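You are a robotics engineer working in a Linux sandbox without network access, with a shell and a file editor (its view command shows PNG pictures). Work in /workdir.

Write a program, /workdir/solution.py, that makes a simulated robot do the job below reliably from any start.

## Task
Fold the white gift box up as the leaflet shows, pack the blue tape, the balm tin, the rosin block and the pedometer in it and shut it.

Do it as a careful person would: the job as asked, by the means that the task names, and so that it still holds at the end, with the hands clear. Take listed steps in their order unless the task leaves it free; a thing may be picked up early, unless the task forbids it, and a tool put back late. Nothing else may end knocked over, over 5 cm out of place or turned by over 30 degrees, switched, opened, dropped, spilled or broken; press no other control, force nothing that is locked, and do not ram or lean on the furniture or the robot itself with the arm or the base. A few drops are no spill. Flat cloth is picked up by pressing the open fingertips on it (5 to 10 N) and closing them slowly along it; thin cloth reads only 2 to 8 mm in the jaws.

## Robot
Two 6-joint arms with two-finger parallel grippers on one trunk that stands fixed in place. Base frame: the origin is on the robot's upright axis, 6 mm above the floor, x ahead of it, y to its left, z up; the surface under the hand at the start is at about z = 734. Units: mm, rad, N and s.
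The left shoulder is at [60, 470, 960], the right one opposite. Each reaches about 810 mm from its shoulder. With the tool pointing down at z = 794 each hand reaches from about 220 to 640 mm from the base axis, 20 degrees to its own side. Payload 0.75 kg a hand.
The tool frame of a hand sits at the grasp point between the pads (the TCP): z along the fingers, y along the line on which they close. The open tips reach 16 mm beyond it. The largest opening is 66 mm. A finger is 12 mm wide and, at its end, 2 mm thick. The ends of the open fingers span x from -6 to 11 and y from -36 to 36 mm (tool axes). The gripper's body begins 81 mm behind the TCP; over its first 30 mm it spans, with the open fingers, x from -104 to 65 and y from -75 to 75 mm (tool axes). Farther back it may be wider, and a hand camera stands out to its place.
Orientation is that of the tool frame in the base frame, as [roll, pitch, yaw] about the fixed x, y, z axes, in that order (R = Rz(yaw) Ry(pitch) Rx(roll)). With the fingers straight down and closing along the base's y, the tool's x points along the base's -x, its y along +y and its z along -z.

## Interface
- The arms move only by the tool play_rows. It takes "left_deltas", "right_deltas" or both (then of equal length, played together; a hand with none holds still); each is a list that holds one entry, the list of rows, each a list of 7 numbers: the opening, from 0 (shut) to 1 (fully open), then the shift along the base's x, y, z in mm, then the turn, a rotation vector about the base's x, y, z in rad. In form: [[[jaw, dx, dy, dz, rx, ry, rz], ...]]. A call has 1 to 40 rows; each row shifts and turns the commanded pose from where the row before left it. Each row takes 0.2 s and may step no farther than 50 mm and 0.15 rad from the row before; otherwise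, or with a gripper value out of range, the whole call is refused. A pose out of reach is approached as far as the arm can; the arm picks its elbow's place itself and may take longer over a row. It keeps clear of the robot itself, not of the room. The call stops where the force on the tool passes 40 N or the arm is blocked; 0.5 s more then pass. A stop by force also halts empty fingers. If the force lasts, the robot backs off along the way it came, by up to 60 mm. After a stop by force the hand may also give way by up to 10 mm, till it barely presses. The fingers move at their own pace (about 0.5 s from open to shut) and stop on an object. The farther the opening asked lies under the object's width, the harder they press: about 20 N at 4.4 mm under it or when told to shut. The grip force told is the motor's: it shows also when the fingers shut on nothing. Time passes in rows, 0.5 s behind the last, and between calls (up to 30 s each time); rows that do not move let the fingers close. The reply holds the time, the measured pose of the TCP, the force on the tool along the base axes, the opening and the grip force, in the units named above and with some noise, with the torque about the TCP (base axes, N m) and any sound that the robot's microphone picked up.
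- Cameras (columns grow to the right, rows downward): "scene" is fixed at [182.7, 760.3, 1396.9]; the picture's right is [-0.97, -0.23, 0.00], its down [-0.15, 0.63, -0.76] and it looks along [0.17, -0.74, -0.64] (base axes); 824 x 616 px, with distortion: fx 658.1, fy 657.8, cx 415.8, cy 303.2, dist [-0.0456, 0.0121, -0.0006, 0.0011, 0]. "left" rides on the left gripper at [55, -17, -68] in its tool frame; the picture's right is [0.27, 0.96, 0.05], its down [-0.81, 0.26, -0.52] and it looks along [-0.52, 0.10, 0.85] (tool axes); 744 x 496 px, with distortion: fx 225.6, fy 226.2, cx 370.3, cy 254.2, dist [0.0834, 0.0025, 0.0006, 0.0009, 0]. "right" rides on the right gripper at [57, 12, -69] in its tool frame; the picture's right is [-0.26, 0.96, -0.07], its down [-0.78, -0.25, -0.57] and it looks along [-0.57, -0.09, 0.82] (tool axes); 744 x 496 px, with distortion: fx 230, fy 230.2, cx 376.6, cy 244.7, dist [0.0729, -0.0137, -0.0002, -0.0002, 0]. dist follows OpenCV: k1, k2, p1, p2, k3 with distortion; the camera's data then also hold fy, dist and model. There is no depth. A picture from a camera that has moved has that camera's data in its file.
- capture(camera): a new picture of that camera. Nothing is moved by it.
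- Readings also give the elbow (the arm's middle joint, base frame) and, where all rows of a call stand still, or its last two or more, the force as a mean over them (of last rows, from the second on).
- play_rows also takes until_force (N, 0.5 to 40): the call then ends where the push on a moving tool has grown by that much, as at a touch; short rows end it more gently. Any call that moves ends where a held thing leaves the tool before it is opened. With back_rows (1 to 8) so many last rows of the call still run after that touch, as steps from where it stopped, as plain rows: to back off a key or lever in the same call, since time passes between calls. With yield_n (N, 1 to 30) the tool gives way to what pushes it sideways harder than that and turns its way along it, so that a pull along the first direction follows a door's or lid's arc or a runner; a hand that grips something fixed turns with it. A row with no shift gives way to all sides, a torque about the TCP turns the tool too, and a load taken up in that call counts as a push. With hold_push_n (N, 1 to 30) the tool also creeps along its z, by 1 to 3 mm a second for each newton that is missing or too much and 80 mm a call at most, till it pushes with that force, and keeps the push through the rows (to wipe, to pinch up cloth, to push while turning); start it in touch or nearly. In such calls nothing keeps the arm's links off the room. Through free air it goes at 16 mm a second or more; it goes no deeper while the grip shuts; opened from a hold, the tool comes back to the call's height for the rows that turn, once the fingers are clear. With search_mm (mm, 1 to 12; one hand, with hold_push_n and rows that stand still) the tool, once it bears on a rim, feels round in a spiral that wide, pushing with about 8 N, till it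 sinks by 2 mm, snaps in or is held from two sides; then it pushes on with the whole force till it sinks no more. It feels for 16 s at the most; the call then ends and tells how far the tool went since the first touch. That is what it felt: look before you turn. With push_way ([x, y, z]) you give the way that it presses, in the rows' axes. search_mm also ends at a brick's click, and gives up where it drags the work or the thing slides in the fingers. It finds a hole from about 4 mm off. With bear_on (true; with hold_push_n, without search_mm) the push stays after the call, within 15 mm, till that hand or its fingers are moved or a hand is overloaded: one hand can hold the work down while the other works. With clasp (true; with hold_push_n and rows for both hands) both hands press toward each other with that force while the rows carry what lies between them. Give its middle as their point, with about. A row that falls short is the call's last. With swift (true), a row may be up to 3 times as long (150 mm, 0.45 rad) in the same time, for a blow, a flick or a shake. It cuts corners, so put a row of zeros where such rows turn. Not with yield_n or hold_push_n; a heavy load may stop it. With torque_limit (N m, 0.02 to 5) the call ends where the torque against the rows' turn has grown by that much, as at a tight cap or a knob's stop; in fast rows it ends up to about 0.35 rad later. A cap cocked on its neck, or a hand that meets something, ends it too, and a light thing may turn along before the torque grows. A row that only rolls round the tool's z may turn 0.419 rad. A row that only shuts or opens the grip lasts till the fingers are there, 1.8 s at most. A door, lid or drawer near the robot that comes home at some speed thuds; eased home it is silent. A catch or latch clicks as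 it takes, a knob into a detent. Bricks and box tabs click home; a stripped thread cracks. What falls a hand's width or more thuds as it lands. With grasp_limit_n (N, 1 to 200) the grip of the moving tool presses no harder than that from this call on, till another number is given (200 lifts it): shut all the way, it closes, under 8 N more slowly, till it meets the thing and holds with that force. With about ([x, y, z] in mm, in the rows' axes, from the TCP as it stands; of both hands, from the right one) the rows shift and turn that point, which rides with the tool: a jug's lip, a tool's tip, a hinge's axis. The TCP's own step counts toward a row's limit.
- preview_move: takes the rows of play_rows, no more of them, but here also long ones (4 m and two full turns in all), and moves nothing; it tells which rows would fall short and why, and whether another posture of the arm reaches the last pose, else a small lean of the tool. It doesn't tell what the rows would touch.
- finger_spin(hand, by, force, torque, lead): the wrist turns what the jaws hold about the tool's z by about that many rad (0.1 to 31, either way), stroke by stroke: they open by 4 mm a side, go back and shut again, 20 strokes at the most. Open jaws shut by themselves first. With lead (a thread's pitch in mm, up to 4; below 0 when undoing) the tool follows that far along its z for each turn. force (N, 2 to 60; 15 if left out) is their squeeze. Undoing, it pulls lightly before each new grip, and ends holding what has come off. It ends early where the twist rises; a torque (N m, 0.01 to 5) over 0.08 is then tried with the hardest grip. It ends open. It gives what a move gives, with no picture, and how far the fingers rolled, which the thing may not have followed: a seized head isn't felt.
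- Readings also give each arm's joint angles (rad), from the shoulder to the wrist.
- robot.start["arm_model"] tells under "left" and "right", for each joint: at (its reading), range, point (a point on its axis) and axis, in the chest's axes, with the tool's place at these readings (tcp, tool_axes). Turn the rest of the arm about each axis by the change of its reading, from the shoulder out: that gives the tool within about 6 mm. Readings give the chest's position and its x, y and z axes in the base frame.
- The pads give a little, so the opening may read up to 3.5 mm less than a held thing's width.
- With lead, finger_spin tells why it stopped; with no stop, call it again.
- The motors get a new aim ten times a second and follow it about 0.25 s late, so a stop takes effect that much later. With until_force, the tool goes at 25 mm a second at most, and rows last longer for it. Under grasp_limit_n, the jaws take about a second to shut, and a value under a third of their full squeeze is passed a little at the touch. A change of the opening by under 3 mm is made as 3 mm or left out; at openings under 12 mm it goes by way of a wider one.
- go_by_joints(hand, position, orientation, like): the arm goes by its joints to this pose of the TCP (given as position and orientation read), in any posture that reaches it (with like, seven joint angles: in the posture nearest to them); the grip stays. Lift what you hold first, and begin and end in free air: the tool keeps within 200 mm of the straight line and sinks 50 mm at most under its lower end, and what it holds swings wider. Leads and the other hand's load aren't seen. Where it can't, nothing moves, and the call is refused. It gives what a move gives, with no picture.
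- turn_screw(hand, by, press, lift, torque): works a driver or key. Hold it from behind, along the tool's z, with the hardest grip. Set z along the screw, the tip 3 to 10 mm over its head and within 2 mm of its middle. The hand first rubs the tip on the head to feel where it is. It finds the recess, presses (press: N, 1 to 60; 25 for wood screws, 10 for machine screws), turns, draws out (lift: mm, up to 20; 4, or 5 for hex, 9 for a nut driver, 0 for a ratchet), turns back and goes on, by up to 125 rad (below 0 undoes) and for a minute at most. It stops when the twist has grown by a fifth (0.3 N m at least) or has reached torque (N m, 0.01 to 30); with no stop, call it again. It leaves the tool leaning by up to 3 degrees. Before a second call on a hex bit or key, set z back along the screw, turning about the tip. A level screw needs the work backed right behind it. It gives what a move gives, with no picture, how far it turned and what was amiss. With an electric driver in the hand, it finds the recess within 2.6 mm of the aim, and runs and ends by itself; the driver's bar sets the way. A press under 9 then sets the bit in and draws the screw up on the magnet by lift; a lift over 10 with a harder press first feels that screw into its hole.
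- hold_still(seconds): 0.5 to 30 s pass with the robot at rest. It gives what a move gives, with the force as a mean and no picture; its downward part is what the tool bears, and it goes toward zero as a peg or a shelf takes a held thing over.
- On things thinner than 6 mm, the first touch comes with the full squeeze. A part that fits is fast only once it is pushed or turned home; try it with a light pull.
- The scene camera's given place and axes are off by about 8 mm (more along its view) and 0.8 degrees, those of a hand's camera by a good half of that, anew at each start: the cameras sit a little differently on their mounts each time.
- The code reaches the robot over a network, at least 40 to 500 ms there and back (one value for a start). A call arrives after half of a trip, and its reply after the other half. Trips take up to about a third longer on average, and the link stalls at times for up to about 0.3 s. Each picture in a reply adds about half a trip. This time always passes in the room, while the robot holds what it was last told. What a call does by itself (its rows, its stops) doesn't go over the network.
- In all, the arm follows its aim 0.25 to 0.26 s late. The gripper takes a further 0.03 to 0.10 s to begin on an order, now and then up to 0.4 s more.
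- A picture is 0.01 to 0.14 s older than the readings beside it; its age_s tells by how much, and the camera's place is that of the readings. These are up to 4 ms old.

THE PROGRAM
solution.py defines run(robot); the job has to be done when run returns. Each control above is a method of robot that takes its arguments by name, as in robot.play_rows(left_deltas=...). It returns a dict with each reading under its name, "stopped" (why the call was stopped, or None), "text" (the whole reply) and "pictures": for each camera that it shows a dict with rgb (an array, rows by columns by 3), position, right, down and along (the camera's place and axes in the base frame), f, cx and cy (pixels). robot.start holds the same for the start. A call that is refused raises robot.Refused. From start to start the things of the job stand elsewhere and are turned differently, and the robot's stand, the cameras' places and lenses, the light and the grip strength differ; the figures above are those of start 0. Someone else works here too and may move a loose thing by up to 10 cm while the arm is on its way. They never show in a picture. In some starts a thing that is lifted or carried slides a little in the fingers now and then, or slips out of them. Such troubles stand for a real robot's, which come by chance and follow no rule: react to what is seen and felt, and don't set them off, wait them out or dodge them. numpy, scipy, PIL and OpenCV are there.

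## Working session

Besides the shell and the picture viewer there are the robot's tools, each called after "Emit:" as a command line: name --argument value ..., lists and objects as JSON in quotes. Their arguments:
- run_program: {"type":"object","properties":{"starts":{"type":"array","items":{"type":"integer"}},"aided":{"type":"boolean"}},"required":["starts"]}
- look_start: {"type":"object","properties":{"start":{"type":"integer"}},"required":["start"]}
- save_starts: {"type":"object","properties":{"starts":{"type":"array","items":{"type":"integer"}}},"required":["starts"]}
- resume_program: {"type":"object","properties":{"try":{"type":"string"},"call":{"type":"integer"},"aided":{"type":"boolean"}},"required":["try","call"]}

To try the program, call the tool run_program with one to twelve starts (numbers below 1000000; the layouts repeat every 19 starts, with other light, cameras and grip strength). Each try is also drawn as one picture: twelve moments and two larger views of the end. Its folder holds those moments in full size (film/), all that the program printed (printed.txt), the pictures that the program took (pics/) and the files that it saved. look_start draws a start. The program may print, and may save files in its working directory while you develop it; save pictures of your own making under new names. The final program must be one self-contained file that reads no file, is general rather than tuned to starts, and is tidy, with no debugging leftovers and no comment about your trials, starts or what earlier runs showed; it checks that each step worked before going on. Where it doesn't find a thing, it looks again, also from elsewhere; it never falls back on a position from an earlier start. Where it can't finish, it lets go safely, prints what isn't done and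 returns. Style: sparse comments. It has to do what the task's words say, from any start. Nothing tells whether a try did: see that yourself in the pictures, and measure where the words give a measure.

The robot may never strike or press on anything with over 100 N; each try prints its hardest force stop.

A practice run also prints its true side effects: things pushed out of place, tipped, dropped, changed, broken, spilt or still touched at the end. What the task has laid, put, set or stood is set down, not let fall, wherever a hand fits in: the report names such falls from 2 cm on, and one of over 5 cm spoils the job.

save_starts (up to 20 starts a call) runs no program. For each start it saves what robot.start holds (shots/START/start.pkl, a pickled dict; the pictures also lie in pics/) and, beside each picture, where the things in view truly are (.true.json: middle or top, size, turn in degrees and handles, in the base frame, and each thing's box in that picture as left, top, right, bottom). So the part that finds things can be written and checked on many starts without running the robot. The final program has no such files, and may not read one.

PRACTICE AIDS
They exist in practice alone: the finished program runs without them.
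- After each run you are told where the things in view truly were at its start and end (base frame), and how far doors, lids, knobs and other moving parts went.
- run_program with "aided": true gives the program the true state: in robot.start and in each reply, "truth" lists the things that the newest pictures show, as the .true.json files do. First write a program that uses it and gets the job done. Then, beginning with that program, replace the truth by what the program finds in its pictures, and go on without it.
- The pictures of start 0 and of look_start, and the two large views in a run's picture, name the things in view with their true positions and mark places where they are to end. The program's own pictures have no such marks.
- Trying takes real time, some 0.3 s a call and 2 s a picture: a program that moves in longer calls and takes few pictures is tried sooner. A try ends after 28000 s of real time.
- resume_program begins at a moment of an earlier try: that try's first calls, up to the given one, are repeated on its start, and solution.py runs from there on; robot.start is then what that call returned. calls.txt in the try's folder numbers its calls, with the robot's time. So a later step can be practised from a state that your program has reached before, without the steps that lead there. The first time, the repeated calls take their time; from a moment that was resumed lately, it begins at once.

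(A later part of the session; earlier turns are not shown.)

```bash
cd /workdir && cat src/00_head.py src/10_arm.py src/20_view.py src/30_box.py
```

```text
"""Fold a flat mailer box, pack four goods in it and shut it, with two soft arms."""
import re
from collections import namedtuple
from contextlib import contextmanager, suppress
from functools import partial
from itertools import groupby, product

import cv2
import numpy as np
from scipy import ndimage
from scipy.spatial import cKDTree
from scipy.spatial.distance import cdist
from scipy.spatial.transform import Rotation

X, Y, Z = np.eye(3)
HANDS = ("left", "right")
rad, deg = np.radians, np.degrees


class Failed(Exception):
    """A step could not be done."""


# ---------------------------------------------------------------- geometry

def vec(*v):
    return np.array(v, float)


def norm(v):
    return np.linalg.norm(v, axis=-1)


def unit(v):
    v = np.asarray(v, float)
    return v / np.maximum(norm(v), 1e-9)[..., None]


def rot(w):
    return cv2.Rodrigues(np.asarray(w, float))[0]


def rotvec(R):
    return Rotation.from_matrix(R).as_rotvec()


def pose(R=np.eye(3), p=(0, 0, 0)):
    T = np.eye(4)
    T[:3, :3], T[:3, 3] = R, p
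    return T


def shift(*p):
    return pose(p=p)


def twist(x):
    return pose(rot(x[:3]), x[3:6])


def untwist(T):
    return np.r_[rotvec(T[:3, :3]), T[:3, 3]]


def inv(T):
    return pose(T[:3, :3].T, -T[:3, :3].T @ T[:3, 3])


def apply(T, P):
    return np.asarray(P, float) @ T[:3, :3].T + T[:3, 3]


def turn(point, axis, degrees):
    R = rot(np.asarray(axis, float) * rad(degrees))
    return pose(R, point - R @ point)


def level(x, y, z, yaw):
    return pose(rot(Z * yaw), (x, y, z))


def heading(T):
    return np.arctan2(T[1, 0], T[0, 0])


def blend(A, B, t):
    R = rot(rotvec(B[:3, :3] @ A[:3, :3].T) * t) @ A[:3, :3]
    return pose(R, A[:3, 3] + (B[:3, 3] - A[:3, 3]) * t)


def gap(A, B):
    return norm(B[:3, 3] - A[:3, 3]), norm(rotvec(B[:3, :3] @ A[:3, :3].T))


def tool(p, spin=0, lean=(0, 0)):
    """Fingertips at p, pointing down. The jaws close along y turned by spin degrees;
    the hand's body leans toward +x and +y by the two lean angles."""
    return pose(rot(rad([-lean[1], lean[0], 0])) @ rot(Z * rad(spin)) @ rot(Y * np.pi), p)


# ---------------------------------------------------------------- arms

UPPER, FORE, HAND, BEND = 305.85, 300.0, 215.74, 0.19595
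TIP = 16.0
OPEN = 66.0
FREE = np.zeros(6)
DEAD_BAND = vec(3, 19, 7, 2.5, 6, 4) * 1e-3
STIFFNESS = vec(300, 265, 227, 78, 37, 30)
SAG = vec(0, -3.4, -2.6, -3, -3, 0) * 1e-3


def lowest_corner(T):
    return np.r_[np.tanh(T[2, :2] * -8) * (6, 2), 0]


class Arm:
    """Kinematics, calibration and friction model of one arm. Poses are those of the fingertips."""

    busy = False

    def __init__(self, name, start):
        model = start["arm_model"][name]
        self.name = name
        self.side = 1 if name == "left" else -1
        self.shoulder = np.add(model["point"][1], start["chest position"])
        self.limits = np.array(model["range"])[[0, 1, 3, 4, 5, 6]] + [0.07, -0.07]
        self.limits[2], self.limits[4, 0] = (0.42, 2.62), 0.16
        self.offset = np.zeros(6)
        self.read(start)
        self.bracket = inv(self.fk(self.q)) @ camera_pose(start["pictures"][name])
        self.mount = np.zeros(6)
        self.jaw = self.width
        # How each joint lags its aim: by a dead band, by sag under weight, and by a drifting rest.
        self.servo = np.r_[DEAD_BAND, SAG, np.zeros(6)]
        self.servo_cov = np.diag(np.r_[0.2 * DEAD_BAND, SAG * [0, 0.15, 0.4, 1, 1, 0], np.zeros(6)] ** 2)
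        self.lose_aim()

    def read(self, reply):
        R = Rotation.from_euler("xyz", reply[self.name + "_orientation"]).as_matrix()
        self.q = self.ik(pose(R, reply[self.name + "_position"]) @ shift(0, 0, TIP))
        self.width = reply[self.name + "_width"]

    def lose_aim(self):
        self.goal, self.way, self.force, self.synced = self.q, np.zeros(6), FREE, False
        self.aim = self.fk(self.q + self.lag_terms(self.q) @ self.servo)

    def chain(self, q):
        A = rot(Z * q[0])
        elbow = self.shoulder + A @ rot(Y * (q[1] + BEND))[:, 2] * UPPER
        B = A @ rot(Y * (q[1] + q[2]))
        wrist = elbow + B[:, 2] * FORE
        C = B @ rot(Z * q[3])
        R = C @ rot(Y * q[4]) @ rot(Z * q[5])
        axes = np.array([Z, A[:, 1], A[:, 1], B[:, 2], C[:, 1], R[:, 2]])
        points = np.array([self.shoulder, self.shoulder, elbow, wrist, wrist, wrist])
        return pose(R, wrist + R[:, 2] * HAND), axes, points

    def fk(self, q):
        return self.chain(q)[0]

    def ik(self, T):
        w = T[:3, 3] - T[:3, 2] * HAND - self.shoulder
        d = min(norm(w), UPPER + FORE - 1e-3)
        waist, slope = np.arctan2(w[1], w[0]), np.arccos(w[2] / norm(w))
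        upper = slope - np.arccos((UPPER ** 2 + d * d - FORE ** 2) / (2 * UPPER * d)) - BEND
        fore = slope + np.arccos((FORE ** 2 + d * d - UPPER ** 2) / (2 * FORE * d))
        M = (rot(Z * waist) @ rot(Y * fore)).T @ T[:3, :3]
        return vec(waist, upper, fore - upper, np.arctan2(M[1, 2], M[0, 2]),
                   np.arccos(np.clip(M[2, 2], -1, 1)), np.arctan2(M[2, 1], -M[2, 0]))

    def joints(self, T):
        return self.ik(T) - self.offset

    def margin(self, q):
        return min((q - self.limits[:, 0]).min(), (self.limits[:, 1] - q).min())

    @property
    def rest(self):
        return tool((330, 300 * self.side, 1020), -30 * self.side)

    @property
    def at(self):
        return self.fk(self.q + self.offset)

    @property
    def target(self):
        return self.fk(self.goal + self.offset)

    def lag_terms(self, q):
        T, axes, points = self.chain(q)
        weights = ((2, 7.8, (points[1] + 2 * points[2]) / 3), (3, 7.4, 0.4 * points[2] + 0.6 * points[3]),
                   (6, 7.0, apply(T, (-20, 0, -121))))
        load = sum((np.arange(6) < joints) * (axes * np.cross(middle - points, -Z * weight)).sum(1) / 1000
                   for joints, weight, middle in weights)
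        return np.hstack([np.diag(self.way), np.diag(load), np.eye(6)])

    def strain(self, q, force):
        """How far the joints' goals lie beyond q when the fingertips exert this force and torque (N mm)."""
        T, axes, points = self.chain(q)
        return (np.c_[np.cross(axes, T[:3, 3] - points), axes] / 1000 / STIFFNESS[:, None]) @ force

    @property
    def push(self):
        """The force at the fingertips, from how far the joints are held back."""
        held = self.goal + self.strain(self.goal, self.force) - self.q
        return np.linalg.lstsq(self.strain(self.q, np.eye(6, 3)), held, rcond=None)[0]

    def learn_lag(self, moved):
        self.servo_cov[12:, 12:] += np.eye(6) * (0.0004 + 0.001 * min(moved, 0.5)) ** 2
        sliding = abs(self.way) > 0.99
        H = self.lag_terms(self.q)[sliding]
        miss = (self.ik(self.aim) - self.q)[sliding] - H @ self.servo
        S = H @ self.servo_cov @ H.T + np.eye(len(H)) * 0.0025 ** 2
        gain = self.servo_cov @ H.T @ np.linalg.inv(S)
        self.servo += gain @ miss
        self.servo_cov -= gain @ H @ self.servo_cov

    def aims(self, q, force):
        """Aims that bring the joints to q; where a joint reverses, its dead band is taken up first."""
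        old, new, before = self.goal + self.strain(self.goal, self.force), q + self.strain(q, force), self.way
        self.way = np.clip(before + (new - old) / 0.0004, -1, 1)
        reverses = (abs(self.way - before) * DEAD_BAND).max() > 0.009
        steps = [old, new] if reverses and abs(new - old).max() < 0.05 else [new]
        self.goal, self.force = q, force
        return [self.fk(s + self.lag_terms(s) @ self.servo) for s in steps]

    def row(self, T, jaw):
        A, B = self.aim @ shift(0, 0, -TIP), T @ shift(0, 0, -TIP)
        self.aim, self.jaw = T, jaw
        return np.r_[np.clip(jaw / OPEN, 0, 1), B[:3, 3] - A[:3, 3], rotvec(B[:3, :3] @ A[:3, :3].T)].tolist()

    def line(self, stops, step):
        """Samples along straight lines through stops: a pose, or with it a jaw and a force to exert."""
        last, samples = (self.target, self.jaw, self.force), []
        for stop in stops:
            stop = stop if isinstance(stop, tuple) else (stop,)
            stop += (None, last[1], FREE)[len(stop):]
            stop = stop[0], stop[1], np.r_[stop[2], FREE][:6]
            mm, angle = gap(last[0], stop[0])
            n = int(max(mm / step, angle / min(0.1, step * 0.02), abs(stop[1] - last[1]) / step / 2,
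                        norm((stop[2] - last[2])[:3]) / 4, 0.01) + 0.999)
            samples += [(self.joints(blend(last[0], stop[0], t)), last[1] + (stop[1] - last[1]) * t,
                         last[2] + (stop[2] - last[2]) * t) for t in np.arange(1, n + 1) / n]
            last = stop
        return samples

    def sweep(self, ways, jaw):
        samples = []
        for a, b in zip([self.goal] + ways, ways):
            n = int(max(abs(b - a).max() / 0.11, gap(self.fk(a), self.fk(b))[0] / 28) + 0.99)
            samples += [a + (b - a) * t for t in np.arange(1, n + 1) / max(n, 1)]
        samples = [self.goal] + samples + [ways[-1]]
        samples[-2] = 0.3 * samples[max(-3, -len(samples))] + 0.7 * ways[-1]
        return [(q, jaw, FREE) for q in samples[1:]]


class Rig:
    """Plays joint paths on the robot."""

    def __init__(self, robot):
        self.robot = robot
        self.left, self.right = self.arms = [Arm(name, robot.start) for name in HANDS]
        self.sounds = []

    def play(self, paths, free=True, **options):
        for arm, path in paths.items():
            if min(arm.margin(q) for q, *_ in path) < min(0, arm.margin(arm.goal)) - 0.02:
                raise Failed(f"a pose is out of the {arm.name} arm's reach")
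        began = {arm: arm.goal for arm in paths}
        ahead, last = [], {arm: arm.aim for arm in paths}
        for i in range(max(map(len, paths.values())) + 1):
            now = {arm: path[min(i, len(path) - 1)] for arm, path in paths.items()}
            aims = {arm: arm.aims(*now[arm][::2]) for arm in paths}
            for k in range(-max(map(len, aims.values())), 0):
                last = {arm: a[k] if len(a) >= -k else last[arm] for arm, a in aims.items()}
                ahead.append({arm: (last[arm], now[arm][1]) for arm in paths})
        while ahead:
            ahead = self.send(self.in_short_steps(ahead), options)
        for arm in paths:
            if free and arm.synced:
                arm.learn_lag(abs(arm.goal - began[arm]).max())

    def move(self, arm, *stops, step=12, free=True, **options):
        self.play({arm: arm.line(stops, step)}, free, **options)

    def work(self, arm, *stops, step=3, **options):
        self.move(arm, *stops, step=step, free=False, **options)

    def swing(self, arm, ways, jaw):
        self.play({arm: arm.sweep(ways, jaw)}, arm.synced)
        if not arm.synced:
            self.sync(arm)

    def settle(self, arm, within=1.5):
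        goal = arm.goal
        for _ in range(3):
            if gap(arm.at, arm.target)[0] < within:
                break
            arm.goal = np.where(abs(goal - arm.q) > 0.0015, arm.q, goal)
            self.play({arm: [(goal, arm.jaw, arm.force)]})

    def grip(self, arm, jaw, **options):
        """Shut the jaws at rest; open them with a slight rise, which keeps the robot's aim where it is."""
        q = arm.joints(shift(0, 0, 0.8) @ arm.target) if jaw > arm.jaw else arm.goal
        self.play({arm: [(arm.goal + (q - arm.goal) * t, jaw, arm.force) for t in (0.4, 0.7, 1)]}, False, **options)

    def sync(self, arm):
        self.anchor(arm)
        if arm.synced:
            arm.goal, arm.way = arm.q, np.zeros(6)

    def send(self, aims, options):
        """Play aims and give back those still to do: card that snaps through in the jaws ends a call early."""
        rows = {arm.name + "_deltas": [[arm.row(*aim[arm]) for aim in aims[:40]]] for arm in aims[0]}
        reply = self.robot.play_rows(**rows, **options)
        for arm in self.arms:
            arm.read(reply)
        self.sounds += [line for line in reply["text"].splitlines() if "click" in line or "thud" in line]
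        snapped = re.search(r"row (\d+) \((\w+) hand\): the held thing left", reply["text"])
        if snapped:
            rest = [{**{arm: (arm.aim, arm.jaw) for arm in self.arms}, **aim} for aim in aims[int(snapped[1]) - 1:]]
            for arm in self.arms:
                arm.aim, arm.synced = arm.fk(arm.q), False
            self.anchor(self.arms[HANDS.index(snapped[2])])
            return [{a: (blend(a.aim, T, t), jaw) for a, (T, jaw) in rest[0].items()} for t in (0.4, 0.7)] + rest
        if reply["stopped"]:
            for arm in self.arms:
                arm.lose_aim()
            raise Failed(f"a move was cut short ({reply['stopped']})")
        for arm in self.arms:
            if f"{arm.name} hand out of reach" in reply["text"]:
                arm.aim, arm.synced = arm.fk(arm.q + arm.lag_terms(arm.q) @ arm.servo), False
        return aims[40:]

    def anchor(self, arm):
        """Rows are relative, so give the robot one absolute aim. It refuses close to the other hand."""
        T = arm.aim @ shift(0, 0, -TIP)
        angles = Rotation.from_matrix(T[:3, :3]).as_euler("xyz")
        try:
            arm.read(self.robot.go_by_joints(hand=arm.name, position=T[:3, 3].tolist(), orientation=angles.tolist()))
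            arm.synced = True
        except self.robot.Refused:
            arm.synced = False

    def in_short_steps(self, aims):
        steps, last = [], {arm: arm.aim for arm in self.arms}
        for aim in aims:
            n = int(max((gap(last[arm], T) / vec(42, 0.145)).max() for arm, (T, _) in aim.items())) + 1
            steps += [{arm: (blend(last[arm], T, (i + 1) / n), jaw) for arm, (T, jaw) in aim.items()} for i in range(n)]
            last = {arm: T for arm, (T, _) in aim.items()}
        return steps

    def dwell(self, seconds):
        self.robot.hold_still(seconds=seconds)


# ---------------------------------------------------------------- pictures

def camera_pose(picture):
    axes = np.column_stack([picture["right"], picture["down"], picture["along"]])
    return pose(Rotation.from_matrix(axes).as_matrix(), picture["position"])


class View:
    """One picture, with the joints of the arm that took it."""

    def __init__(self, picture, arm=None):
        self.rgb = cv2.GaussianBlur(np.asarray(picture["rgb"], np.float32), (0, 0), 0.7)
        self.red = self.rgb[..., 0]
        self.focal = vec(picture["f"], picture.get("fy", picture["f"]))
        self.centre = vec(picture["cx"], picture["cy"])
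        self.dist = np.asarray(picture.get("dist", np.zeros(5)), float)
        self.arm, self.q = arm, arm and arm.q

    def calibrate(self, camera, white, table):
        """Set the camera's pose, take out its colour cast, and mark what is table and what is white."""
        self.camera, self.eye = camera, camera[:3, 3]
        self.colour = self.rgb * (white.mean() / white).astype(np.float32)
        self.light = self.colour.max(-1)
        self.tint, green = tint(self.colour), tint(table / white * 200)
        smooth = cv2.GaussianBlur(self.tint, (0, 0), 1)
        self.green = (smooth @ green / (green @ green)).astype(np.float32)
        plain = (abs(smooth @ unit(green[::-1] * (1, -1))) < 0.16) & (self.light > 50)
        self.table = plain & (self.green > 0.6) & (self.green < 2.6)
        self.white = plain & (abs(self.green) < 0.45)

    def pixels(self, P):
        return self.project(apply(inv(self.camera), P))

    def at(self, image, P):
        """The image's values where the points show, and 0 for those out of view."""
        uv = np.round(self.pixels(P)).astype(int)
        inside = np.clip(uv, 0, np.subtract(image.shape[1::-1], 1))
        return (image[inside[..., 1], inside[..., 0]].T * (uv == inside).all(-1).T).T

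    def project(self, P):
        k1, k2, p1, p2, k3 = self.dist
        flat = P[..., :2] / np.maximum(P[..., 2:], 1e-3)
        x, y = np.moveaxis(flat, -1, 0)
        r2 = x * x + y * y
        k = 1 + r2 * (k1 + r2 * (k2 + r2 * k3))
        bent = np.stack([x * k + 2 * p1 * x * y + p2 * (r2 + 2 * x * x),
                         y * k + p1 * (r2 + 2 * y * y) + 2 * p2 * x * y], -1)
        return np.where(r2[..., None] < 4, bent, np.clip(flat, -20, 20) * 2) * self.focal + self.centre

    def rays(self, uv):
        bent = (np.asarray(uv, float).reshape(-1, 1, 2) - self.centre) / self.focal
        flat = cv2.undistortPointsIter(bent, np.eye(3), self.dist, None, None, (cv2.TERM_CRITERIA_COUNT, 20, 0))
        return unit(np.insert(flat[:, 0], 2, 1, 1)) @ self.camera[:3, :3].T


def tint(rgb):
    return np.log((rgb[..., 1:] + 2) / (rgb[..., :1] + 2))


def sample(image, uv):
    return ndimage.map_coordinates(image, [uv[..., 1], uv[..., 0]], order=1, cval=np.nan)


def edge_normals(view, P, along, outward):
    uv = view.project(P)
    n = unit(view.project(P + 0.1 * along) - uv)[:, ::-1] * [-1, 1]
    return uv, n * np.sign((n * (view.project(P + 0.1 * outward) - uv)).sum(1))[:, None]


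def seek_edges(image, uv, n, reach, darkest=0):
    """The steepest fall in brightness along each normal: found, and where."""
    k = np.arange(-reach - 1, reach + 1.01, 0.5)
    v = sample(image, uv[:, None] + n[:, None] * k[:, None])
    fall = np.nan_to_num(v[:, :-4] - v[:, 4:])
    lit = (v > darkest).astype(np.uint8)
    fall *= cv2.erode(lit, np.ones((1, 15), np.uint8))[:, 2:-2]
    j = (fall * np.exp(-0.5 * (k[2:-2] / reach) ** 2)).argmax(1)
    found = (j > 0) & (j < fall.shape[1] - 1)
    a, b, c = (fall[np.arange(len(j)), np.clip(j + i, 0, fall.shape[1] - 1)] for i in (-1, 0, 1))
    at = k[j + 2] + np.clip(0.25 * (c - a) / np.maximum(2 * b - a - c, 1e-3), -0.75, 0.75)
    return found & (b > 16), uv + n * at[:, None]


def edge_points(segments, spacing):
    """Points, and directions there, spread along line segments."""
    points, along = [], []
    for a, b in segments:
        n = int(norm(b - a) / spacing)
        for t in (np.arange(n) + 0.5) / max(n, 1):
            points.append(a + (b - a) * t)
            along.append(unit(b - a))
    return np.array(points), np.array(along)


def solve(miss, x, spread, soft, rounds=3):
    """Robust least squares with a prior of the given spread around zero. Gives x, misses and Jacobian."""
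    for _ in range(rounds):
        r = miss(x)
        J = np.column_stack([miss(x + step) - r for step in np.diag(spread * 1e-3)]) * 1e3
        w = 1 / (soft ** 2 + r ** 2)
        x = x - spread * np.linalg.solve(J.T * w @ J + np.eye(len(x)), J.T @ (w * r) + x / spread)
    return x, miss(x), J / spread


def fit_edges(view, image, T, edges, reaches, spread, darkest=0):
    """Refine T, a rigid shape's pose in the camera. Also gives the fit's weights and the points that agree."""
    P, along, outward = edges
    x = np.zeros(6)
    for reach in reaches:
        M = twist(x) @ T
        uv, n = edge_normals(view, apply(M, P), along @ M[:3, :3].T, outward @ M[:3, :3].T)
        ok, seen = seek_edges(image, uv, n, reach, darkest)

        def miss(x):
            return ((view.project(apply(twist(x) @ T, P[ok])) - seen[ok]) * n[ok]).sum(1)

        x, r, J = solve(miss, x, spread, max(reach / 5, 0.6))
    ok[ok] = close = abs(r) < 0.9
    return twist(x) @ T, J[close].T @ J[close], ok


# ---------------------------------------------------------------- the box

# Box frame: origin in the middle of the floor panel, y toward the lid. Outlines are given for x > 0.
CARD = 3.0
HALF_OUTLINE = [
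    (0, -187.3), (27.2, -187.3), (29.2, -190.4), (60.4, -190.4), (62.4, -187.3), (75.9, -187.3), (78.8, -141.5),
    (78.8, -134.5), (84.6, -134.5), (84.6, -143.2), (117.8, -143.2), (127.8, -122.7), (127.8, -83), (129.6, -83),
    (129.6, 83), (127.8, 83), (127.8, 118.8), (117.6, 138.9), (84.7, 138.9), (84.7, 135), (77.7, 135),
    (77.7, 140.9), (86.3, 143.1), (97.6, 151.7), (108.2, 167.8), (117.1, 184.7), (117.1, 275.8), (78, 291.2),
    (77.8, 298), (72.3, 298), (60.6, 337.7), (0, 337.7)]
HALF_SLOT = [(26.6, -82), (26.6, -77.8), (63, -77.8), (63, -82), (26.6, -82)]

# Panel: its parent, a point on its crease, the way it lies from there, and its outline.
PANELS = {"floor": (None, (0, 0), (0, 1), [(81.5, -86.6), (81.5, 86.6)]),
          "front": ("floor", (0, -86.6), (0, -1), [(83, -134.6), (83, -86.6)]),
          "top": ("front", (0, -134.6), (0, -1), [(78.8, -141.5), (78.8, -134.6)]),
          "inner": ("top", (0, -141.5), (0, -1), [(75.9, -187.3), (78.8, -141.5)]),
          "back": ("floor", (0, 86.6), (0, 1), [(81.5, 86.6), (81.5, 134.4)]),
          "lid": ("back", (0, 134.4), (0, 1), [(77.6, 134.4), (77.6, 297.5)]),
          "flap": ("lid", (0, 297.5), (0, 1), [(72.3, 297.5), (60.6, 337.7)])}
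for *_, half in PANELS.values():
    half += [(-x, y) for x, y in half[::-1]]
for hand, s in zip(HANDS, (-1, 1)):
    for name, parent, (x, y), (u, v), outline in (
            ("side", "floor", (81.5, 0), (1, 0), [(81.5, -83), (129.6, -83), (129.6, 83), (81.5, 83)]),
            ("front ear", hand + " side", (106, -83.1), (0, -1), [(84.6, -83)] + HALF_OUTLINE[9:13]),
            ("back ear", hand + " side", (106, 83.2), (0, 1), HALF_OUTLINE[15:19] + [(84.7, 83)]),
            ("wing", "lid", (77.6, 230), (1, 0), HALF_OUTLINE[21:28])):
        PANELS[f"{hand} {name}"] = parent, (s * x, y), (s * u, v), [(s * x, y) for x, y in outline[::s]]


def grid(outline):
    outline = np.array(outline, float)
    rim = np.vstack([np.linspace(a, b, int(norm(b - a) / 14) + 2) for a, b in zip(outline, np.roll(outline, 1, 0))])
    rings = np.linspace(0, 1, int(np.ptp(outline, axis=0).min() / 30) + 2)[1:]
    return np.insert(np.vstack([rim.mean(0) + (rim - rim.mean(0)) * k for k in rings]), 2, 0, 1)


GRIDS = {name: grid(panel[3]) for name, panel in PANELS.items()}


def crease(name):
    """Frame on a panel's crease in the flat blank: x points away from the panel, z up."""
    _, point, way, _ = PANELS[name]
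    return level(*point, 0, np.arctan2(-way[1], -way[0]))


class Box:
    """Where the box is and how far each crease is folded, in degrees."""

    def __init__(self, place, angles=None):
        self.place = place
        self.angles = dict(angles or dict.fromkeys(PANELS, 0.0))

    def frame(self, name):
        """Takes a panel's points from the flat blank to where they are now."""
        parent, point, way, _ = PANELS[name]
        if parent is None:
            return self.place
        return self.frame(parent) @ turn(vec(*point, 0), (way[1], -way[0], 0), self.angles[name])

    def folded(self, **angles):
        return Box(self.place, {**self.angles, **angles})

    def crease(self, name):
        return self.frame(PANELS[name][0]) @ crease(name)

    def balls(self, names=PANELS):
        P = np.vstack([apply(self.frame(name), GRIDS[name]) for name in names])
        return np.c_[P, np.full(len(P), 3.0)]


def blank_edges():
    lines = [np.insert(np.array(line, float), 2, CARD / 2, 1) for line in (HALF_OUTLINE, HALF_SLOT)]
    lines += [line[::-1] * [-1, 1, 1] for line in lines]
    P, along = edge_points([(a, b) for line in lines for a, b in zip(line, line[1:]) if norm(b - a) > 9], 2.5)
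    return P, along, np.cross(along, Z)


BLANK = blank_edges()


def search_blank(view, camera, z, yaws, near=None):
    """The place on the plane at height z where the picture's edges best match the flat blank."""
    cell, half = 4.0, 90
    xs, ys = np.meshgrid(np.arange(0, 900, cell), np.arange(-700, 900, cell), indexing="ij")
    top = sample(view.red, view.project(apply(inv(camera), np.stack([xs, ys, xs * 0 + z], -1))))
    top = np.log(np.where(top > 40, top, np.nan))
    slope = np.nan_to_num(np.stack(np.gradient(top), -1))
    slope = cv2.GaussianBlur((slope / np.hypot(norm(slope), 0.12)[..., None]).astype(np.float32), (0, 0), 2)
    slope = cv2.copyMakeBorder(slope, half, half, half, half, cv2.BORDER_CONSTANT)
    allowed = True if near is None else np.hypot(xs - near[0], ys - near[1]) < 130
    best = []
    for yaw in yaws:
        R = rot(Z * yaw)
        shape = np.zeros((2 * half + 1, 2 * half + 1, 2), np.float32)
        i, j = np.round(BLANK[0] @ R.T / cell).astype(int).T[:2] + half
        np.add.at(shape, (i, j), -(BLANK[2] @ R.T)[:, :2])
        score = cv2.matchTemplate(slope, shape, cv2.TM_CCORR) * allowed
        k = score.argmax()
        best.append((score.flat[k], xs.flat[k], ys.flat[k], z, yaw))
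    return level(*max(best)[1:])


def fit_blank(view, T, reaches=(20, 14, 9, 6, 4, 3, 2)):
    """The flat blank's pose in the camera and the weights of that fit, or None where it does not match."""
    T, weights, ok = fit_edges(view, view.red, T, BLANK, reaches, vec(0.05, 0.05, 0.05, 20, 20, 20), darkest=35)
    if ok.sum() < 200:
        return None
    uv = view.project(apply(T, BLANK[0]))
    lit = sample(cv2.erode(view.red, np.ones((7, 7))), uv) > 45
    return (T, weights) if (ok & lit).sum() > 0.6 * lit.sum() else None
```

```bash
cd /workdir && cat src/40_survey.py src/42_table.py src/43_goods.py src/45_room.py src/50_eyes.py
```

```text
# ---------------------------------------------------------------- calibration

class Survey:
    """Calibrates joints and cameras against pictures of the flat blank and touches on it."""

    ARM_SPREAD = np.r_[[0.03] * 3, [0.06] * 3, [0.007] * 3, 4, 4, 6]
    SCENE_SPREAD = np.r_[[0.015] * 3, 10, 10, 20]
    PLAY = np.diag(vec(0.002, 0.002, 0.002, 0.5, 0.5, 0.4) ** 2)

    def __init__(self, rig):
        self.arms = rig.arms
        self.scene_given = camera_pose(rig.robot.start["pictures"]["scene"])
        self.scene = self.scene_given
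        self.places, self.sightings, self.touches = [], [], {}
        self.z, self.colours = 742.0, {}

    @property
    def box(self):
        x, y, yaw = self.places[-1]
        return level(x, y, self.z, yaw)

    def camera(self, arm, q=None):
        if arm is None:
            return self.scene
        return arm.fk((arm.q if q is None else q) + arm.offset) @ arm.bracket @ twist(arm.mount)

    def new_place(self, T):
        self.places.append(vec(T[0, 3], T[1, 3], heading(T)))

    def add(self, view, T, weights):
        cov = np.linalg.inv(weights / 4 + np.eye(6) * 1e-6) + self.PLAY
        self.sightings.append((view.arm, view.q, len(self.places) - 1, inv(T), np.linalg.cholesky(np.linalg.inv(cov)).T))
        self.adjust()
        view.camera = inv(T)
        card, table = (view.at(view.rgb, BLANK[0] + BLANK[2] * out) for out in (-8, 12))
        lit = (card[:, 0] > 1.15 * table[:, 0]) & (table[:, 1] > 70)
        self.colours[view.arm] = self.colours.get(view.arm, []) + list(zip(card[lit][::9], table[lit][::9]))

    def calibrated(self, view):
        pairs = np.array(self.colours[view.arm])
        view.calibrate(self.camera(view.arm, view.q), *np.median(pairs / pairs[..., 1:2], axis=0))
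        return view

    def adjust(self):
        places, z = np.array(self.places), self.z

        def miss(x):
            for arm, part in zip(self.arms, x[:24].reshape(2, 12)):
                arm.offset, arm.mount = part[:6], part[6:]
            self.scene = self.scene_given @ twist(x[24:30])
            self.z = z + x[30]
            self.places = list(places + x[31:].reshape(-1, 3))
            boxes = [level(p[0], p[1], self.z, p[2]) for p in self.places]
            seen = [W @ untwist(inv(self.camera(arm, q)) @ boxes[i] @ T) for arm, q, i, T, W in self.sightings]
            tips = [arm.fk(q + arm.offset) for arm, q in self.touches.items()]
            felt = [(apply(T, lowest_corner(T))[2] - self.z - CARD / 2) / 0.3 for T in tips]
            return np.concatenate(seen + [felt])

        x = np.concatenate([np.r_[a.offset, a.mount] for a in self.arms]
                           + [untwist(inv(self.scene_given) @ self.scene), np.zeros(1 + places.size)])
        spread = np.r_[self.ARM_SPREAD, self.ARM_SPREAD, self.SCENE_SPREAD, 20, [50, 50, 0.2] * len(places)]
        for soft in (12, 4, 1.5):
            x, self.misses, _ = solve(miss, x, spread * 1.5, soft, 2)



# ---------------------------------------------------------------- the table

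TRAY = vec(85, 100)
TRAY_FLOOR, TRAY_HEIGHT = 4.0, 10.0


def outside(P, half, radius=0.0):
    """Signed distance from a rounded rectangle around the origin."""
    d = abs(P[..., :2]) - half + radius
    return norm(np.maximum(d, 0)) + np.minimum(d.max(-1), 0) - radius


def rim(half, radius, z, spacing=4.0):
    """Points around a rounded rectangle, with the directions along it and outward."""
    turns = [(k + t) * np.pi / 2 for k in range(4) for t in np.linspace(1e-3, 1 - 1e-3, int(radius / spacing) + 2)]
    out = np.c_[np.cos(turns), np.sin(turns)]
    corners = np.insert(np.sign(out) * (half - radius) + out * radius, 2, z, 1)
    P, along = edge_points(zip(corners, np.roll(corners, -1, 0)), spacing)
    return P, along, np.cross(along, Z)


def largest(mask):
    labels, _ = ndimage.label(mask)
    return labels == np.bincount(labels.ravel(), minlength=2)[1:].argmax() + 1


class Table:
    """A map of the table top from many pictures: where it is bare, and where the tray and the leaflet stand."""

    CELL, CORNER, SIZE = 5.0, vec(60, -700), (170, 300)

    def __init__(self, views, blank):
        self.z = blank[2, 3] - CARD / 2
        self.cells = cells = np.insert(np.moveaxis(np.indices(self.SIZE), 0, -1) * self.CELL + self.CORNER, 2, self.z, -1)
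        bare, white, dark = self.census(views)
        under = cKDTree(Box(blank).balls()[:, :3]).query(cells)[0] < 22
        self.tray = self.match_tray(dark & ~under, bare, 0)
        if self.tray is not None:
            under |= outside(apply(inv(self.tray), cells), TRAY) < 14
        hull = cv2.convexHull(cv2.findNonZero(largest(bare | under).astype(np.uint8) * bare))
        top = cv2.fillConvexPoly(np.zeros(self.SIZE, np.uint8), hull, 1) > 0
        taken = ndimage.binary_opening(top & ~bare & ~under, iterations=2)
        self.to_edge, self.to_things = self.depth(top), self.depth(~taken)
        self.leaflet = self.leaning_sheet(cells[largest(taken & white)])

    def depth(self, mask):
        return (ndimage.distance_transform_edt(mask) - ndimage.distance_transform_edt(~mask)) * self.CELL

    def read(self, field, P):
        return ndimage.map_coordinates(field, ((P[:, :2] - self.CORNER) / self.CELL).T, order=1, mode="nearest")

    def census(self, views):
        green, white, seen = np.zeros((3, *self.SIZE))
        for view in views:
            steep = unit(view.eye - self.cells)[..., 2] > 0.3
            green += view.at(ndimage.binary_erosion(view.table), self.cells) * steep
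            white += view.at(view.white & (view.light > 110), self.cells) * steep
            seen += (view.at(view.light, self.cells) > 0) * steep
        bare = ndimage.median_filter(green > 0.25 * white, 3)
        return bare, white > 0, ~bare & (white < 0.25 * seen)

    def find_tray(self, views, near):
        bare, _, dark = self.census(views)
        return self.match_tray(dark & (norm(self.cells - near[:3, 3]) < 330) & (self.to_edge > 0), bare, heading(near))

    def match_tray(self, dark, bare, about):
        around = np.insert(np.moveaxis(np.indices((65, 65)) - 32, 0, -1) * self.CELL, 2, 0, -1)
        image, best = dark.astype(np.float32) - bare, []
        for yaw in about + rad(np.arange(-90, 90, 2)):
            d = outside(around @ rot(Z * yaw), TRAY, 12)
            inner, ring = d < 0, (d > 0) & (d < 25)
            score = cv2.filter2D(image, -1, inner / inner.sum() - ring / ring.sum())
            cell = np.unravel_index(score.argmax(), self.SIZE)
            best.append((score[cell], *(np.multiply(cell, self.CELL) + self.CORNER), self.z, yaw))
        return level(*max(best)[1:]) if max(best)[0] > 1.45 else None

    def leaning_sheet(self, foot):
        """Balls on a sheet that leans back from the near edge of its footprint."""
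        if len(foot) < 200:
            return np.zeros((0, 4))
        depths = np.array([foot @ rot(Z * yaw)[0] for yaw in rad(np.arange(-44, 45, 2))])
        depths -= np.percentile(depths, 1, axis=1)[:, None]
        depth = depths[(depths < 12).sum(1).argmax()]
        return np.insert(foot + np.outer(depth * 1.8, Z), 3, 4, 1)[depth < 160][::7]



# ---------------------------------------------------------------- the goods

class Good:
    """A thing to pack: the range of its hue, and the half sizes, corner radius and heights of its coloured part."""

    def __init__(self, name, hues, half, radius, heights, width):
        self.name, self.hues, self.half, self.radius, self.heights = name, hues, vec(*half), radius, heights
        self.width, self.round = width, radius > 10
        self.place, self.packed = None, False

    def outlines(self, view):
        hue, saturation, light = cv2.split(cv2.cvtColor(view.colour, cv2.COLOR_RGB2HSV))
        low, high = self.hues
        mask = ((hue - low) % 360 < high - low) & (saturation > 0.22) & (saturation * light > 24)
        mask = cv2.morphologyEx(mask.astype(np.uint8), cv2.MORPH_CLOSE, np.ones((3, 3)))
        for contour in cv2.findContours(mask, cv2.RETR_LIST, cv2.CHAIN_APPROX_NONE)[0]:
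            hull = cv2.convexHull(contour)[:, 0]
            if cv2.contourArea(contour, True) < -100 and (hull > 0).all() and (hull + 1 < mask.shape[::-1]).all():
                yield np.vstack([np.linspace(a, b, int(norm(b - a) / 2) + 1, endpoint=False)
                                 for a, b in zip(hull, np.roll(hull, 1, 0))])

    def find(self, view, z):
        """The place on the plane at height z where a patch of its colour has its outline, or None."""
        fits = [(1.4, None)]
        for outline in self.outlines(view):
            rays = view.rays(outline)
            if rays[:, 2].max() > -0.45:
                continue
            P = np.array([view.eye + rays * (z + h - view.eye[2]) / rays[:, 2:] for h in self.heights])
            middle = shift(*P.mean((0, 1))[:2], z)

            def miss(x):
                return outside(apply(inv(middle @ level(*x[:2], 0, x[2])), P), self.half, self.radius).min(0) - x[3]

            for yaw in (0,) if self.round else (-1, 0, 1):
                x, r, _ = solve(miss, vec(0, 0, yaw, 0), vec(20, 20, 2, 0.3), 1.5, 8)
                fits.append((abs(r).mean() + abs(x[3]) / 3, middle @ level(*x[:2], 0, x[2])))
        return min(fits, key=lambda fit: fit[0])[1]

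    def distance(self, P):
        return outside(apply(inv(self.place), P), self.half, self.radius) - (self.width / 2 - self.half[0])


def all_goods():
    return [Good("rosin block", (-5, 45), (22.5, 27.5), 1, (0, 10, 20), 45),
            Good("balm tin", (95, 165), (21.5, 21.5), 21.5, (20,), 49),
            Good("blue tape", (195, 240), (22.5, 22.5), 22.5, (0, 10, 20), 45),
            Good("pedometer", (250, 305), (20, 27), 4, (0, 9, 18), 40)]


# ---------------------------------------------------------------- planning

# Balls (x, y, z, radius) that cover a hand and one finger, measured from the fingertips.
PALM = np.array([(x, y, -104, 17) for x in (-14, 14) for y in (-62, -31, 0, 31, 62)] + [
    (56, 0, -98, 20), (-86, 0, -133, 29), (-50, 0, -128, 24), (0, 0, -140, 36), (0, 0, -180, 34), (0, 0, -216, 40)], float)
FINGER = np.array([(0, 2, -7, 6), (0, 5, -19, 9), (-9, 7, -34, 9), (9, 7, -34, 9), (-15, 11, -52, 12),
                   (15, 11, -52, 12), (-19, 15, -74, 15), (19, 15, -74, 15)], float)
TRUNK_X, TRUNK_Z = 180, 833


def balls(arm, q, jaw):
    T, _, points = arm.chain(q + arm.offset)
    finger = FINGER + (0, jaw / 2, 0, 0)
    hand = np.vstack([finger, finger * (1, -1, 1, 1), PALM])
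    forearm = [np.r_[points[3] + (points[2] - points[3]) * t, 36] for t in (0.2, 0.4, 0.6, 0.8)]
    return np.vstack([np.c_[apply(T, hand[:, :3]), hand[:, 3]], forearm])


def clearance(A, B):
    return (cdist(A[:, :3], B[:, :3]) - A[:, 3:] - B[:, 3]).min() if len(B) else 999.0


def tight(room, wanted):
    """A cost that is 0 with the wanted room, 1 with none, and steep beyond."""
    return max(0, 1 - room / wanted) ** 2


def sum_below(terms, limit):
    total = 0
    for term in terms:
        total += term
        if total >= limit:
            break
    return total


def above(stop, height):
    return shift(0, 0, height) @ stop[0], stop[1]


class Option:
    """One way for an arm to do a stroke. path() gives its (pose, jaw, force) stops, and actions between them."""

    def __init__(self, arm, path, cost, step=4, avoid=(), upright=1.0, smooth=True):
        self.arm, self.path, self.step, self.avoid = arm, path, step, avoid
        self.stops = [stop for stop in path() if not callable(stop)]
        self.q = np.array([arm.joints(stop[0]) for stop in self.stops])
        margin, turns = arm.margin(self.q), abs(np.diff(self.q, axis=0)).max(initial=0)
        self.cost = cost + tight(margin, 0.16) + 60 * max(0, -margin) + 4 * smooth * max(0, turns - 0.7) ** 2
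        self.cost += max(0, abs(self.q[:, 3]).max() - 1.3) + upright * np.mean([1 + s[0][2, 2] for s in self.stops])


def options(arm, path, *choices, cost=lambda *choice: 0, **traits):
    return [Option(arm, partial(path, *choice), cost(*choice), **traits) for choice in product(*choices)]


class Planner(Rig):
    """Chooses postures and free paths that keep clear of the robot, the room and the box."""

    def __init__(self, robot):
        super().__init__(robot)
        self.box, self.ground, self.things = None, 750.0, np.zeros((0, 4))

    def other(self, arm):
        return self.arms[arm is self.left]

    def body(self, arm):
        return balls(arm, arm.q, arm.width)

    def room(self, B):
        trunk = np.maximum(B[:, 0] - TRUNK_X, B[:, 2] - TRUNK_Z) - B[:, 3]
        table = (B[:, 2] - B[:, 3] - self.ground)[B[:, 3] > 15]
        bases = np.array([np.r_[arm.shoulder - Z * 90, 135] for arm in self.arms])
        return min(trunk.min(), table.min() + 8, clearance(B, self.things), clearance(B, bases))

    def rate(self, options, keep=30):
        """The best of the options, with the cost of nearness to the room added."""
        best = sorted(options, key=lambda o: o.cost)[:2 * keep]
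        for option in best:
            option.balls = np.vstack([balls(option.arm, q, stop[1]) for q, stop in zip(option.q, option.stops)])
            option.cost += 2 * tight(self.room(option.balls), 16)
            option.cost += tight(clearance(option.balls[option.balls[:, 3] > 10], option.avoid), 16)
        return sorted(best, key=lambda o: o.cost)[:keep]

    def choose(self, *lists):
        choice, cost = self.weigh(*lists)
        if cost > 4:
            raise Failed("there is no room for the hands")
        return choice

    def route(self, arm, T, jaw):
        """Joint waypoints to T through free air, or None."""
        q, other = arm.joints(T), self.body(self.other(arm))
        card = self.box.balls() if self.box else np.zeros((0, 4))

        def room(q):
            B = balls(arm, q, max(jaw, arm.jaw))
            return min(self.room(B), clearance(B, other), clearance(B, card), B[0, 2] - self.ground, 20)

        def over(T, height, back):
            away = unit((arm.shoulder - T[:3, 3]) * (0.3, 1, 0)) * back
            q = arm.joints(shift(*away[:2], max(0, self.ground + height - T[2, 3])) @ T)
            return np.clip(q, *arm.limits.T)

        if clearance(balls(arm, q, jaw), other) < 0:
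            return None
        needed, best = min(room(arm.goal), room(q)) - 3, (-np.inf, None)
        for back, height in product((0, 50, 110, 170), (0, 70, 110, 160, 220, 290)):
            ways = [arm.goal, over(arm.target, height, back), over(T, height, back), q]
            free = min(room(a + (b - a) * t) for a, b in zip(ways, ways[1:])
                       for t in np.linspace(0, 1, int((abs(b - a) * (25, 25, 20, 8, 10, 5)).max()) + 2))
            best = max(best, (free, ways[1:]), key=lambda b: b[0])
            if free >= needed:
                break
        return best[1] if best[0] >= min(needed, 2) else None

    def goto(self, arm, T, jaw):
        other = self.other(arm)
        ways = self.route(arm, T, jaw)
        if not other.busy and (not ways or clearance(balls(arm, ways[-1], jaw), self.body(other)) < 25):
            self.swing(other, self.route(other, other.rest, other.jaw) or [other.goal], other.jaw)
            ways = self.route(arm, T, jaw)
        if not ways:
            raise Failed(f"the {arm.name} hand has no free way")
        self.swing(arm, ways, jaw)

    def weigh(self, *lists):
        """The best option of one list, or the best pair from two lists for the two arms, and its cost."""
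        cost, choice = np.inf, None
        for some in sorted(product(*map(self.rate, lists)), key=lambda some: sum(o.cost for o in some)):
            total = sum(o.cost for o in some)
            if total >= cost:
                break
            total += tight(clearance(some[0].balls, some[1].balls), 16) if len(some) > 1 else 0
            if total < cost:
                cost, choice = total, some
        return choice, cost

    def near(self, arm, T, short=0):
        """Go straight toward T in free air, and stop that short of it."""
        self.move(arm, blend(T, arm.target, short / max(gap(T, arm.target)[0], short, 1)))
        self.settle(arm)

    def leave(self, arm, height=60):
        self.work(arm, shift(0, 0, height) @ arm.target, step=12)
        self.release(arm)

    def release(self, arm):
        arm.busy = False
        self.sync(arm)

    def park(self, arm):
        self.goto(arm, arm.rest, OPEN)



# ---------------------------------------------------------------- looking

SPINS = (0, -45, 45, -90, 90, -135, 135)
LEANS = [(0, 0), *product((20, 35, 50), (0, -50, 50))]


def leaning(arm, p, spin, lean, swing):
    """Fingertips at p, with the hand leaning toward its shoulder, or by the swing to one side of it."""
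    x, y, _ = arm.shoulder - p
    return level(*p, np.arctan2(y, x) + rad(swing)) @ tool((0, 0, 0), 180 + spin - swing, (lean, 0))


def standing(arm, p, spin, lean):
    T = leaning(arm, p, spin, *lean)
    return T @ shift(*-lowest_corner(T)), 0


class Observer(Planner):
    """Calibrates the robot on the flat blank and keeps track of the box, the tray and the goods."""

    def __init__(self, robot):
        super().__init__(robot)
        self.survey, self.table, self.goods = Survey(self), None, all_goods()

    def picture(self, arm=None):
        name = arm.name if arm else "scene"
        return View(self.robot.capture(camera=name)["pictures"][name], arm)

    def look(self, arm):
        return self.survey.calibrated(self.picture(arm))

    def adopt_survey(self):
        self.box, self.ground = Box(self.survey.box), self.survey.z - CARD / 2

    def overviews(self, arm):
        for y, spin in ((120, 30), (300, -30)):
            self.goto(arm, tool((340, y * arm.side, 1020), spin * arm.side), OPEN)
            yield self.picture(arm)

    def find_blank(self):
        def views():
            yield View(self.robot.start["pictures"]["scene"])
            yield View(self.robot.start["pictures"]["left"], self.left)
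            for arm in self.arms:
                yield from self.overviews(arm)
                yield self.picture()

        for view in views():
            camera = self.survey.camera(view.arm)
            guess = search_blank(view, camera, self.survey.z, rad(np.arange(-180, 180, 4)))
            if found := fit_blank(view, inv(camera) @ guess):
                self.survey.new_place(camera @ found[0])
                self.survey.add(view, *found)
                return self.adopt_survey()
        raise Failed("the flat box was not found")

    def sight_blank(self, view):
        camera, box = self.survey.camera(view.arm), self.survey.box
        found = fit_blank(view, inv(camera) @ box)
        if not found:
            guess = search_blank(view, camera, self.survey.z, heading(box) + rad(np.arange(-30, 31, 3)), box[:2, 3])
            found = fit_blank(view, inv(camera) @ guess)
        if found:
            self.survey.add(view, *found)
            self.adopt_survey()
        return bool(found)

    def viewpoints(self, arm, count):
        """Varied postures from which the hand's camera sees much of the blank."""
        rng, postures = np.random.default_rng(len(self.survey.sightings)), []
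        for _ in range(3000):
            p = apply(self.survey.box, rng.uniform((-90, -260, 60), (50, 200, 170)))
            T = tool(p, rng.uniform(-180, 180), rng.uniform(-32, 32, 2))
            q, body = arm.joints(T), apply(T, (-20, 0, -110))
            rays = unit(apply(inv(T @ arm.bracket) @ self.survey.box, BLANK[0][::8]))
            seen = (abs(rays[:, 0]) < 1.3 * rays[:, 2]) & (abs(rays[:, 1] / rays[:, 2] + 0.45) < 0.5)
            if (arm.margin(q) > 0.12 and abs(q[3]) < 1.3 and seen.mean() > 0.45
                    and apply(inv(self.survey.box), body)[0] < 90 and self.room(balls(arm, q, OPEN)) > 35):
                postures.append(q)
        if len(postures) < count:
            raise Failed(f"the flat box is out of the {arm.name} hand's sight")
        postures = np.array(postures)
        chosen = [postures[norm(postures - np.median(postures, 0)).argmin()]]
        while len(chosen) < count:
            chosen.append(postures[norm((postures[:, None] - chosen) * [3, 3, 2, 2, 1.5, 0.8]).min(1).argmax()])
        return [arm.fk(q + arm.offset) for q in chosen[:1] + sorted(chosen[1:], key=lambda q: q[5])]

    def touch(self, arm):
        """Lower the shut fingertips until they rest on the blank, which tells how long the fingers are."""
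        def path(x, y, spin, lean):
            stop = standing(arm, apply(self.box.place, (x, y, CARD / 2)), spin, lean)
            return [above(stop, 70), stop]

        option, = self.choose(options(arm, path, (0, -40), (0, -50, 50, -110, 110, -160), (0,), LEANS))
        hover, (T, _) = option.stops
        self.goto(arm, *hover)
        self.near(arm, T, 18)
        for height in np.arange(12, -25, -4):
            before = arm.at[2, 3]
            self.work(arm, shift(0, 0, height) @ T, step=2)
            if before - arm.at[2, 3] < 1.5 and arm.at[2, 3] - arm.target[2, 3] > 3:
                self.survey.touches[arm] = arm.q
                self.survey.adjust()
                self.adopt_survey()
                return self.leave(arm, 90)
        raise Failed("the fingertips did not meet the card")

    def calibrate(self, arm):
        views, seen = [], 0
        while seen < 5:
            if len(views) > 15:
                raise Failed(f"the {arm.name} hand's camera does not find the flat box")
            for T in self.viewpoints(arm, 6):
                self.goto(arm, T, OPEN)
                views.append(self.picture(arm))
                seen += self.sight_blank(views[-1])
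        self.touch(arm)
        return views

    def map_table(self):
        views = [view for arm in self.arms for view in [*self.calibrate(arm), *self.overviews(arm)]]
        self.table = Table(map(self.survey.calibrated, views), self.box.place)
        self.things, self.tray = self.table.leaflet, self.table.tray
        if self.tray is None:
            raise Failed("the tray was not found")

    def watch(self, arm, place, distance, leans, again=0):
        """Point the hand at a place from a distance, from another side each time it looks again."""
        def path(spin, lean):
            T = pose(rot(rad([-lean[1], lean[0], 0])) @ place[:3, :3], place[:3, 3]) @ tool((0, 0, 0), spin)
            return [(T @ shift(0, 0, -distance - 25 * again), OPEN)]

        spins = np.add((0, -25, 25), (0, 150, -60, -150)[again] * arm.side)
        option, = self.choose(options(arm, path, spins, leans))
        self.goto(arm, *option.stops[0])

    def watch_box(self, again=0):
        self.watch(self.right, self.box.place @ shift(0, 0, 20), 240, product((-5, -18), (-25, -35, -45)), again)
        self.watch(self.left, self.box.place @ shift(0, 110, 60), 240, product((-10, -22), (10, 22)), again)
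        return [self.look(arm) for arm in self.arms]

    def observe(self, names=()):
        """See where the box is and how far the named creases are folded."""
        for again in range(3):
            if box := self.track(self.watch_box(again), names):
                self.box = box
                return
        raise Failed("the box was lost from sight")

    def glance(self, arm):
        """Follow a small shift of the box."""
        if not (box := self.follow(self.look(arm))):
            raise Failed("the box has moved")
        self.box = box

    def track(self, views, names):
        return Tracker(views).search(self.box, names)

    def follow(self, view):
        return Tracker([view]).follow(self.box)

    def views_of(self, place):
        for again in range(4):
            with suppress(Failed):
                self.watch(self.right, place, 190, product((0, -15, -30), (0, -15, -30)), again)
                yield self.look(self.right)

    def find_tray(self):
        views = []
        for view in self.views_of(self.tray):
            views.append(view)
            if (tray := self.table.find_tray(views, self.tray)) is not None:
                self.tray = tray
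                return
        raise Failed("the tray was not found")

    def find_goods(self, goods, *places):
        for place in places:
            for view in self.views_of(place):
                for good in goods:
                    good.place = good.find(view, self.ground + TRAY_FLOOR)
                goods = [good for good in goods if good.place is None]
                if not goods:
                    return
        raise Failed(f"the {goods[0].name} was not found")
```

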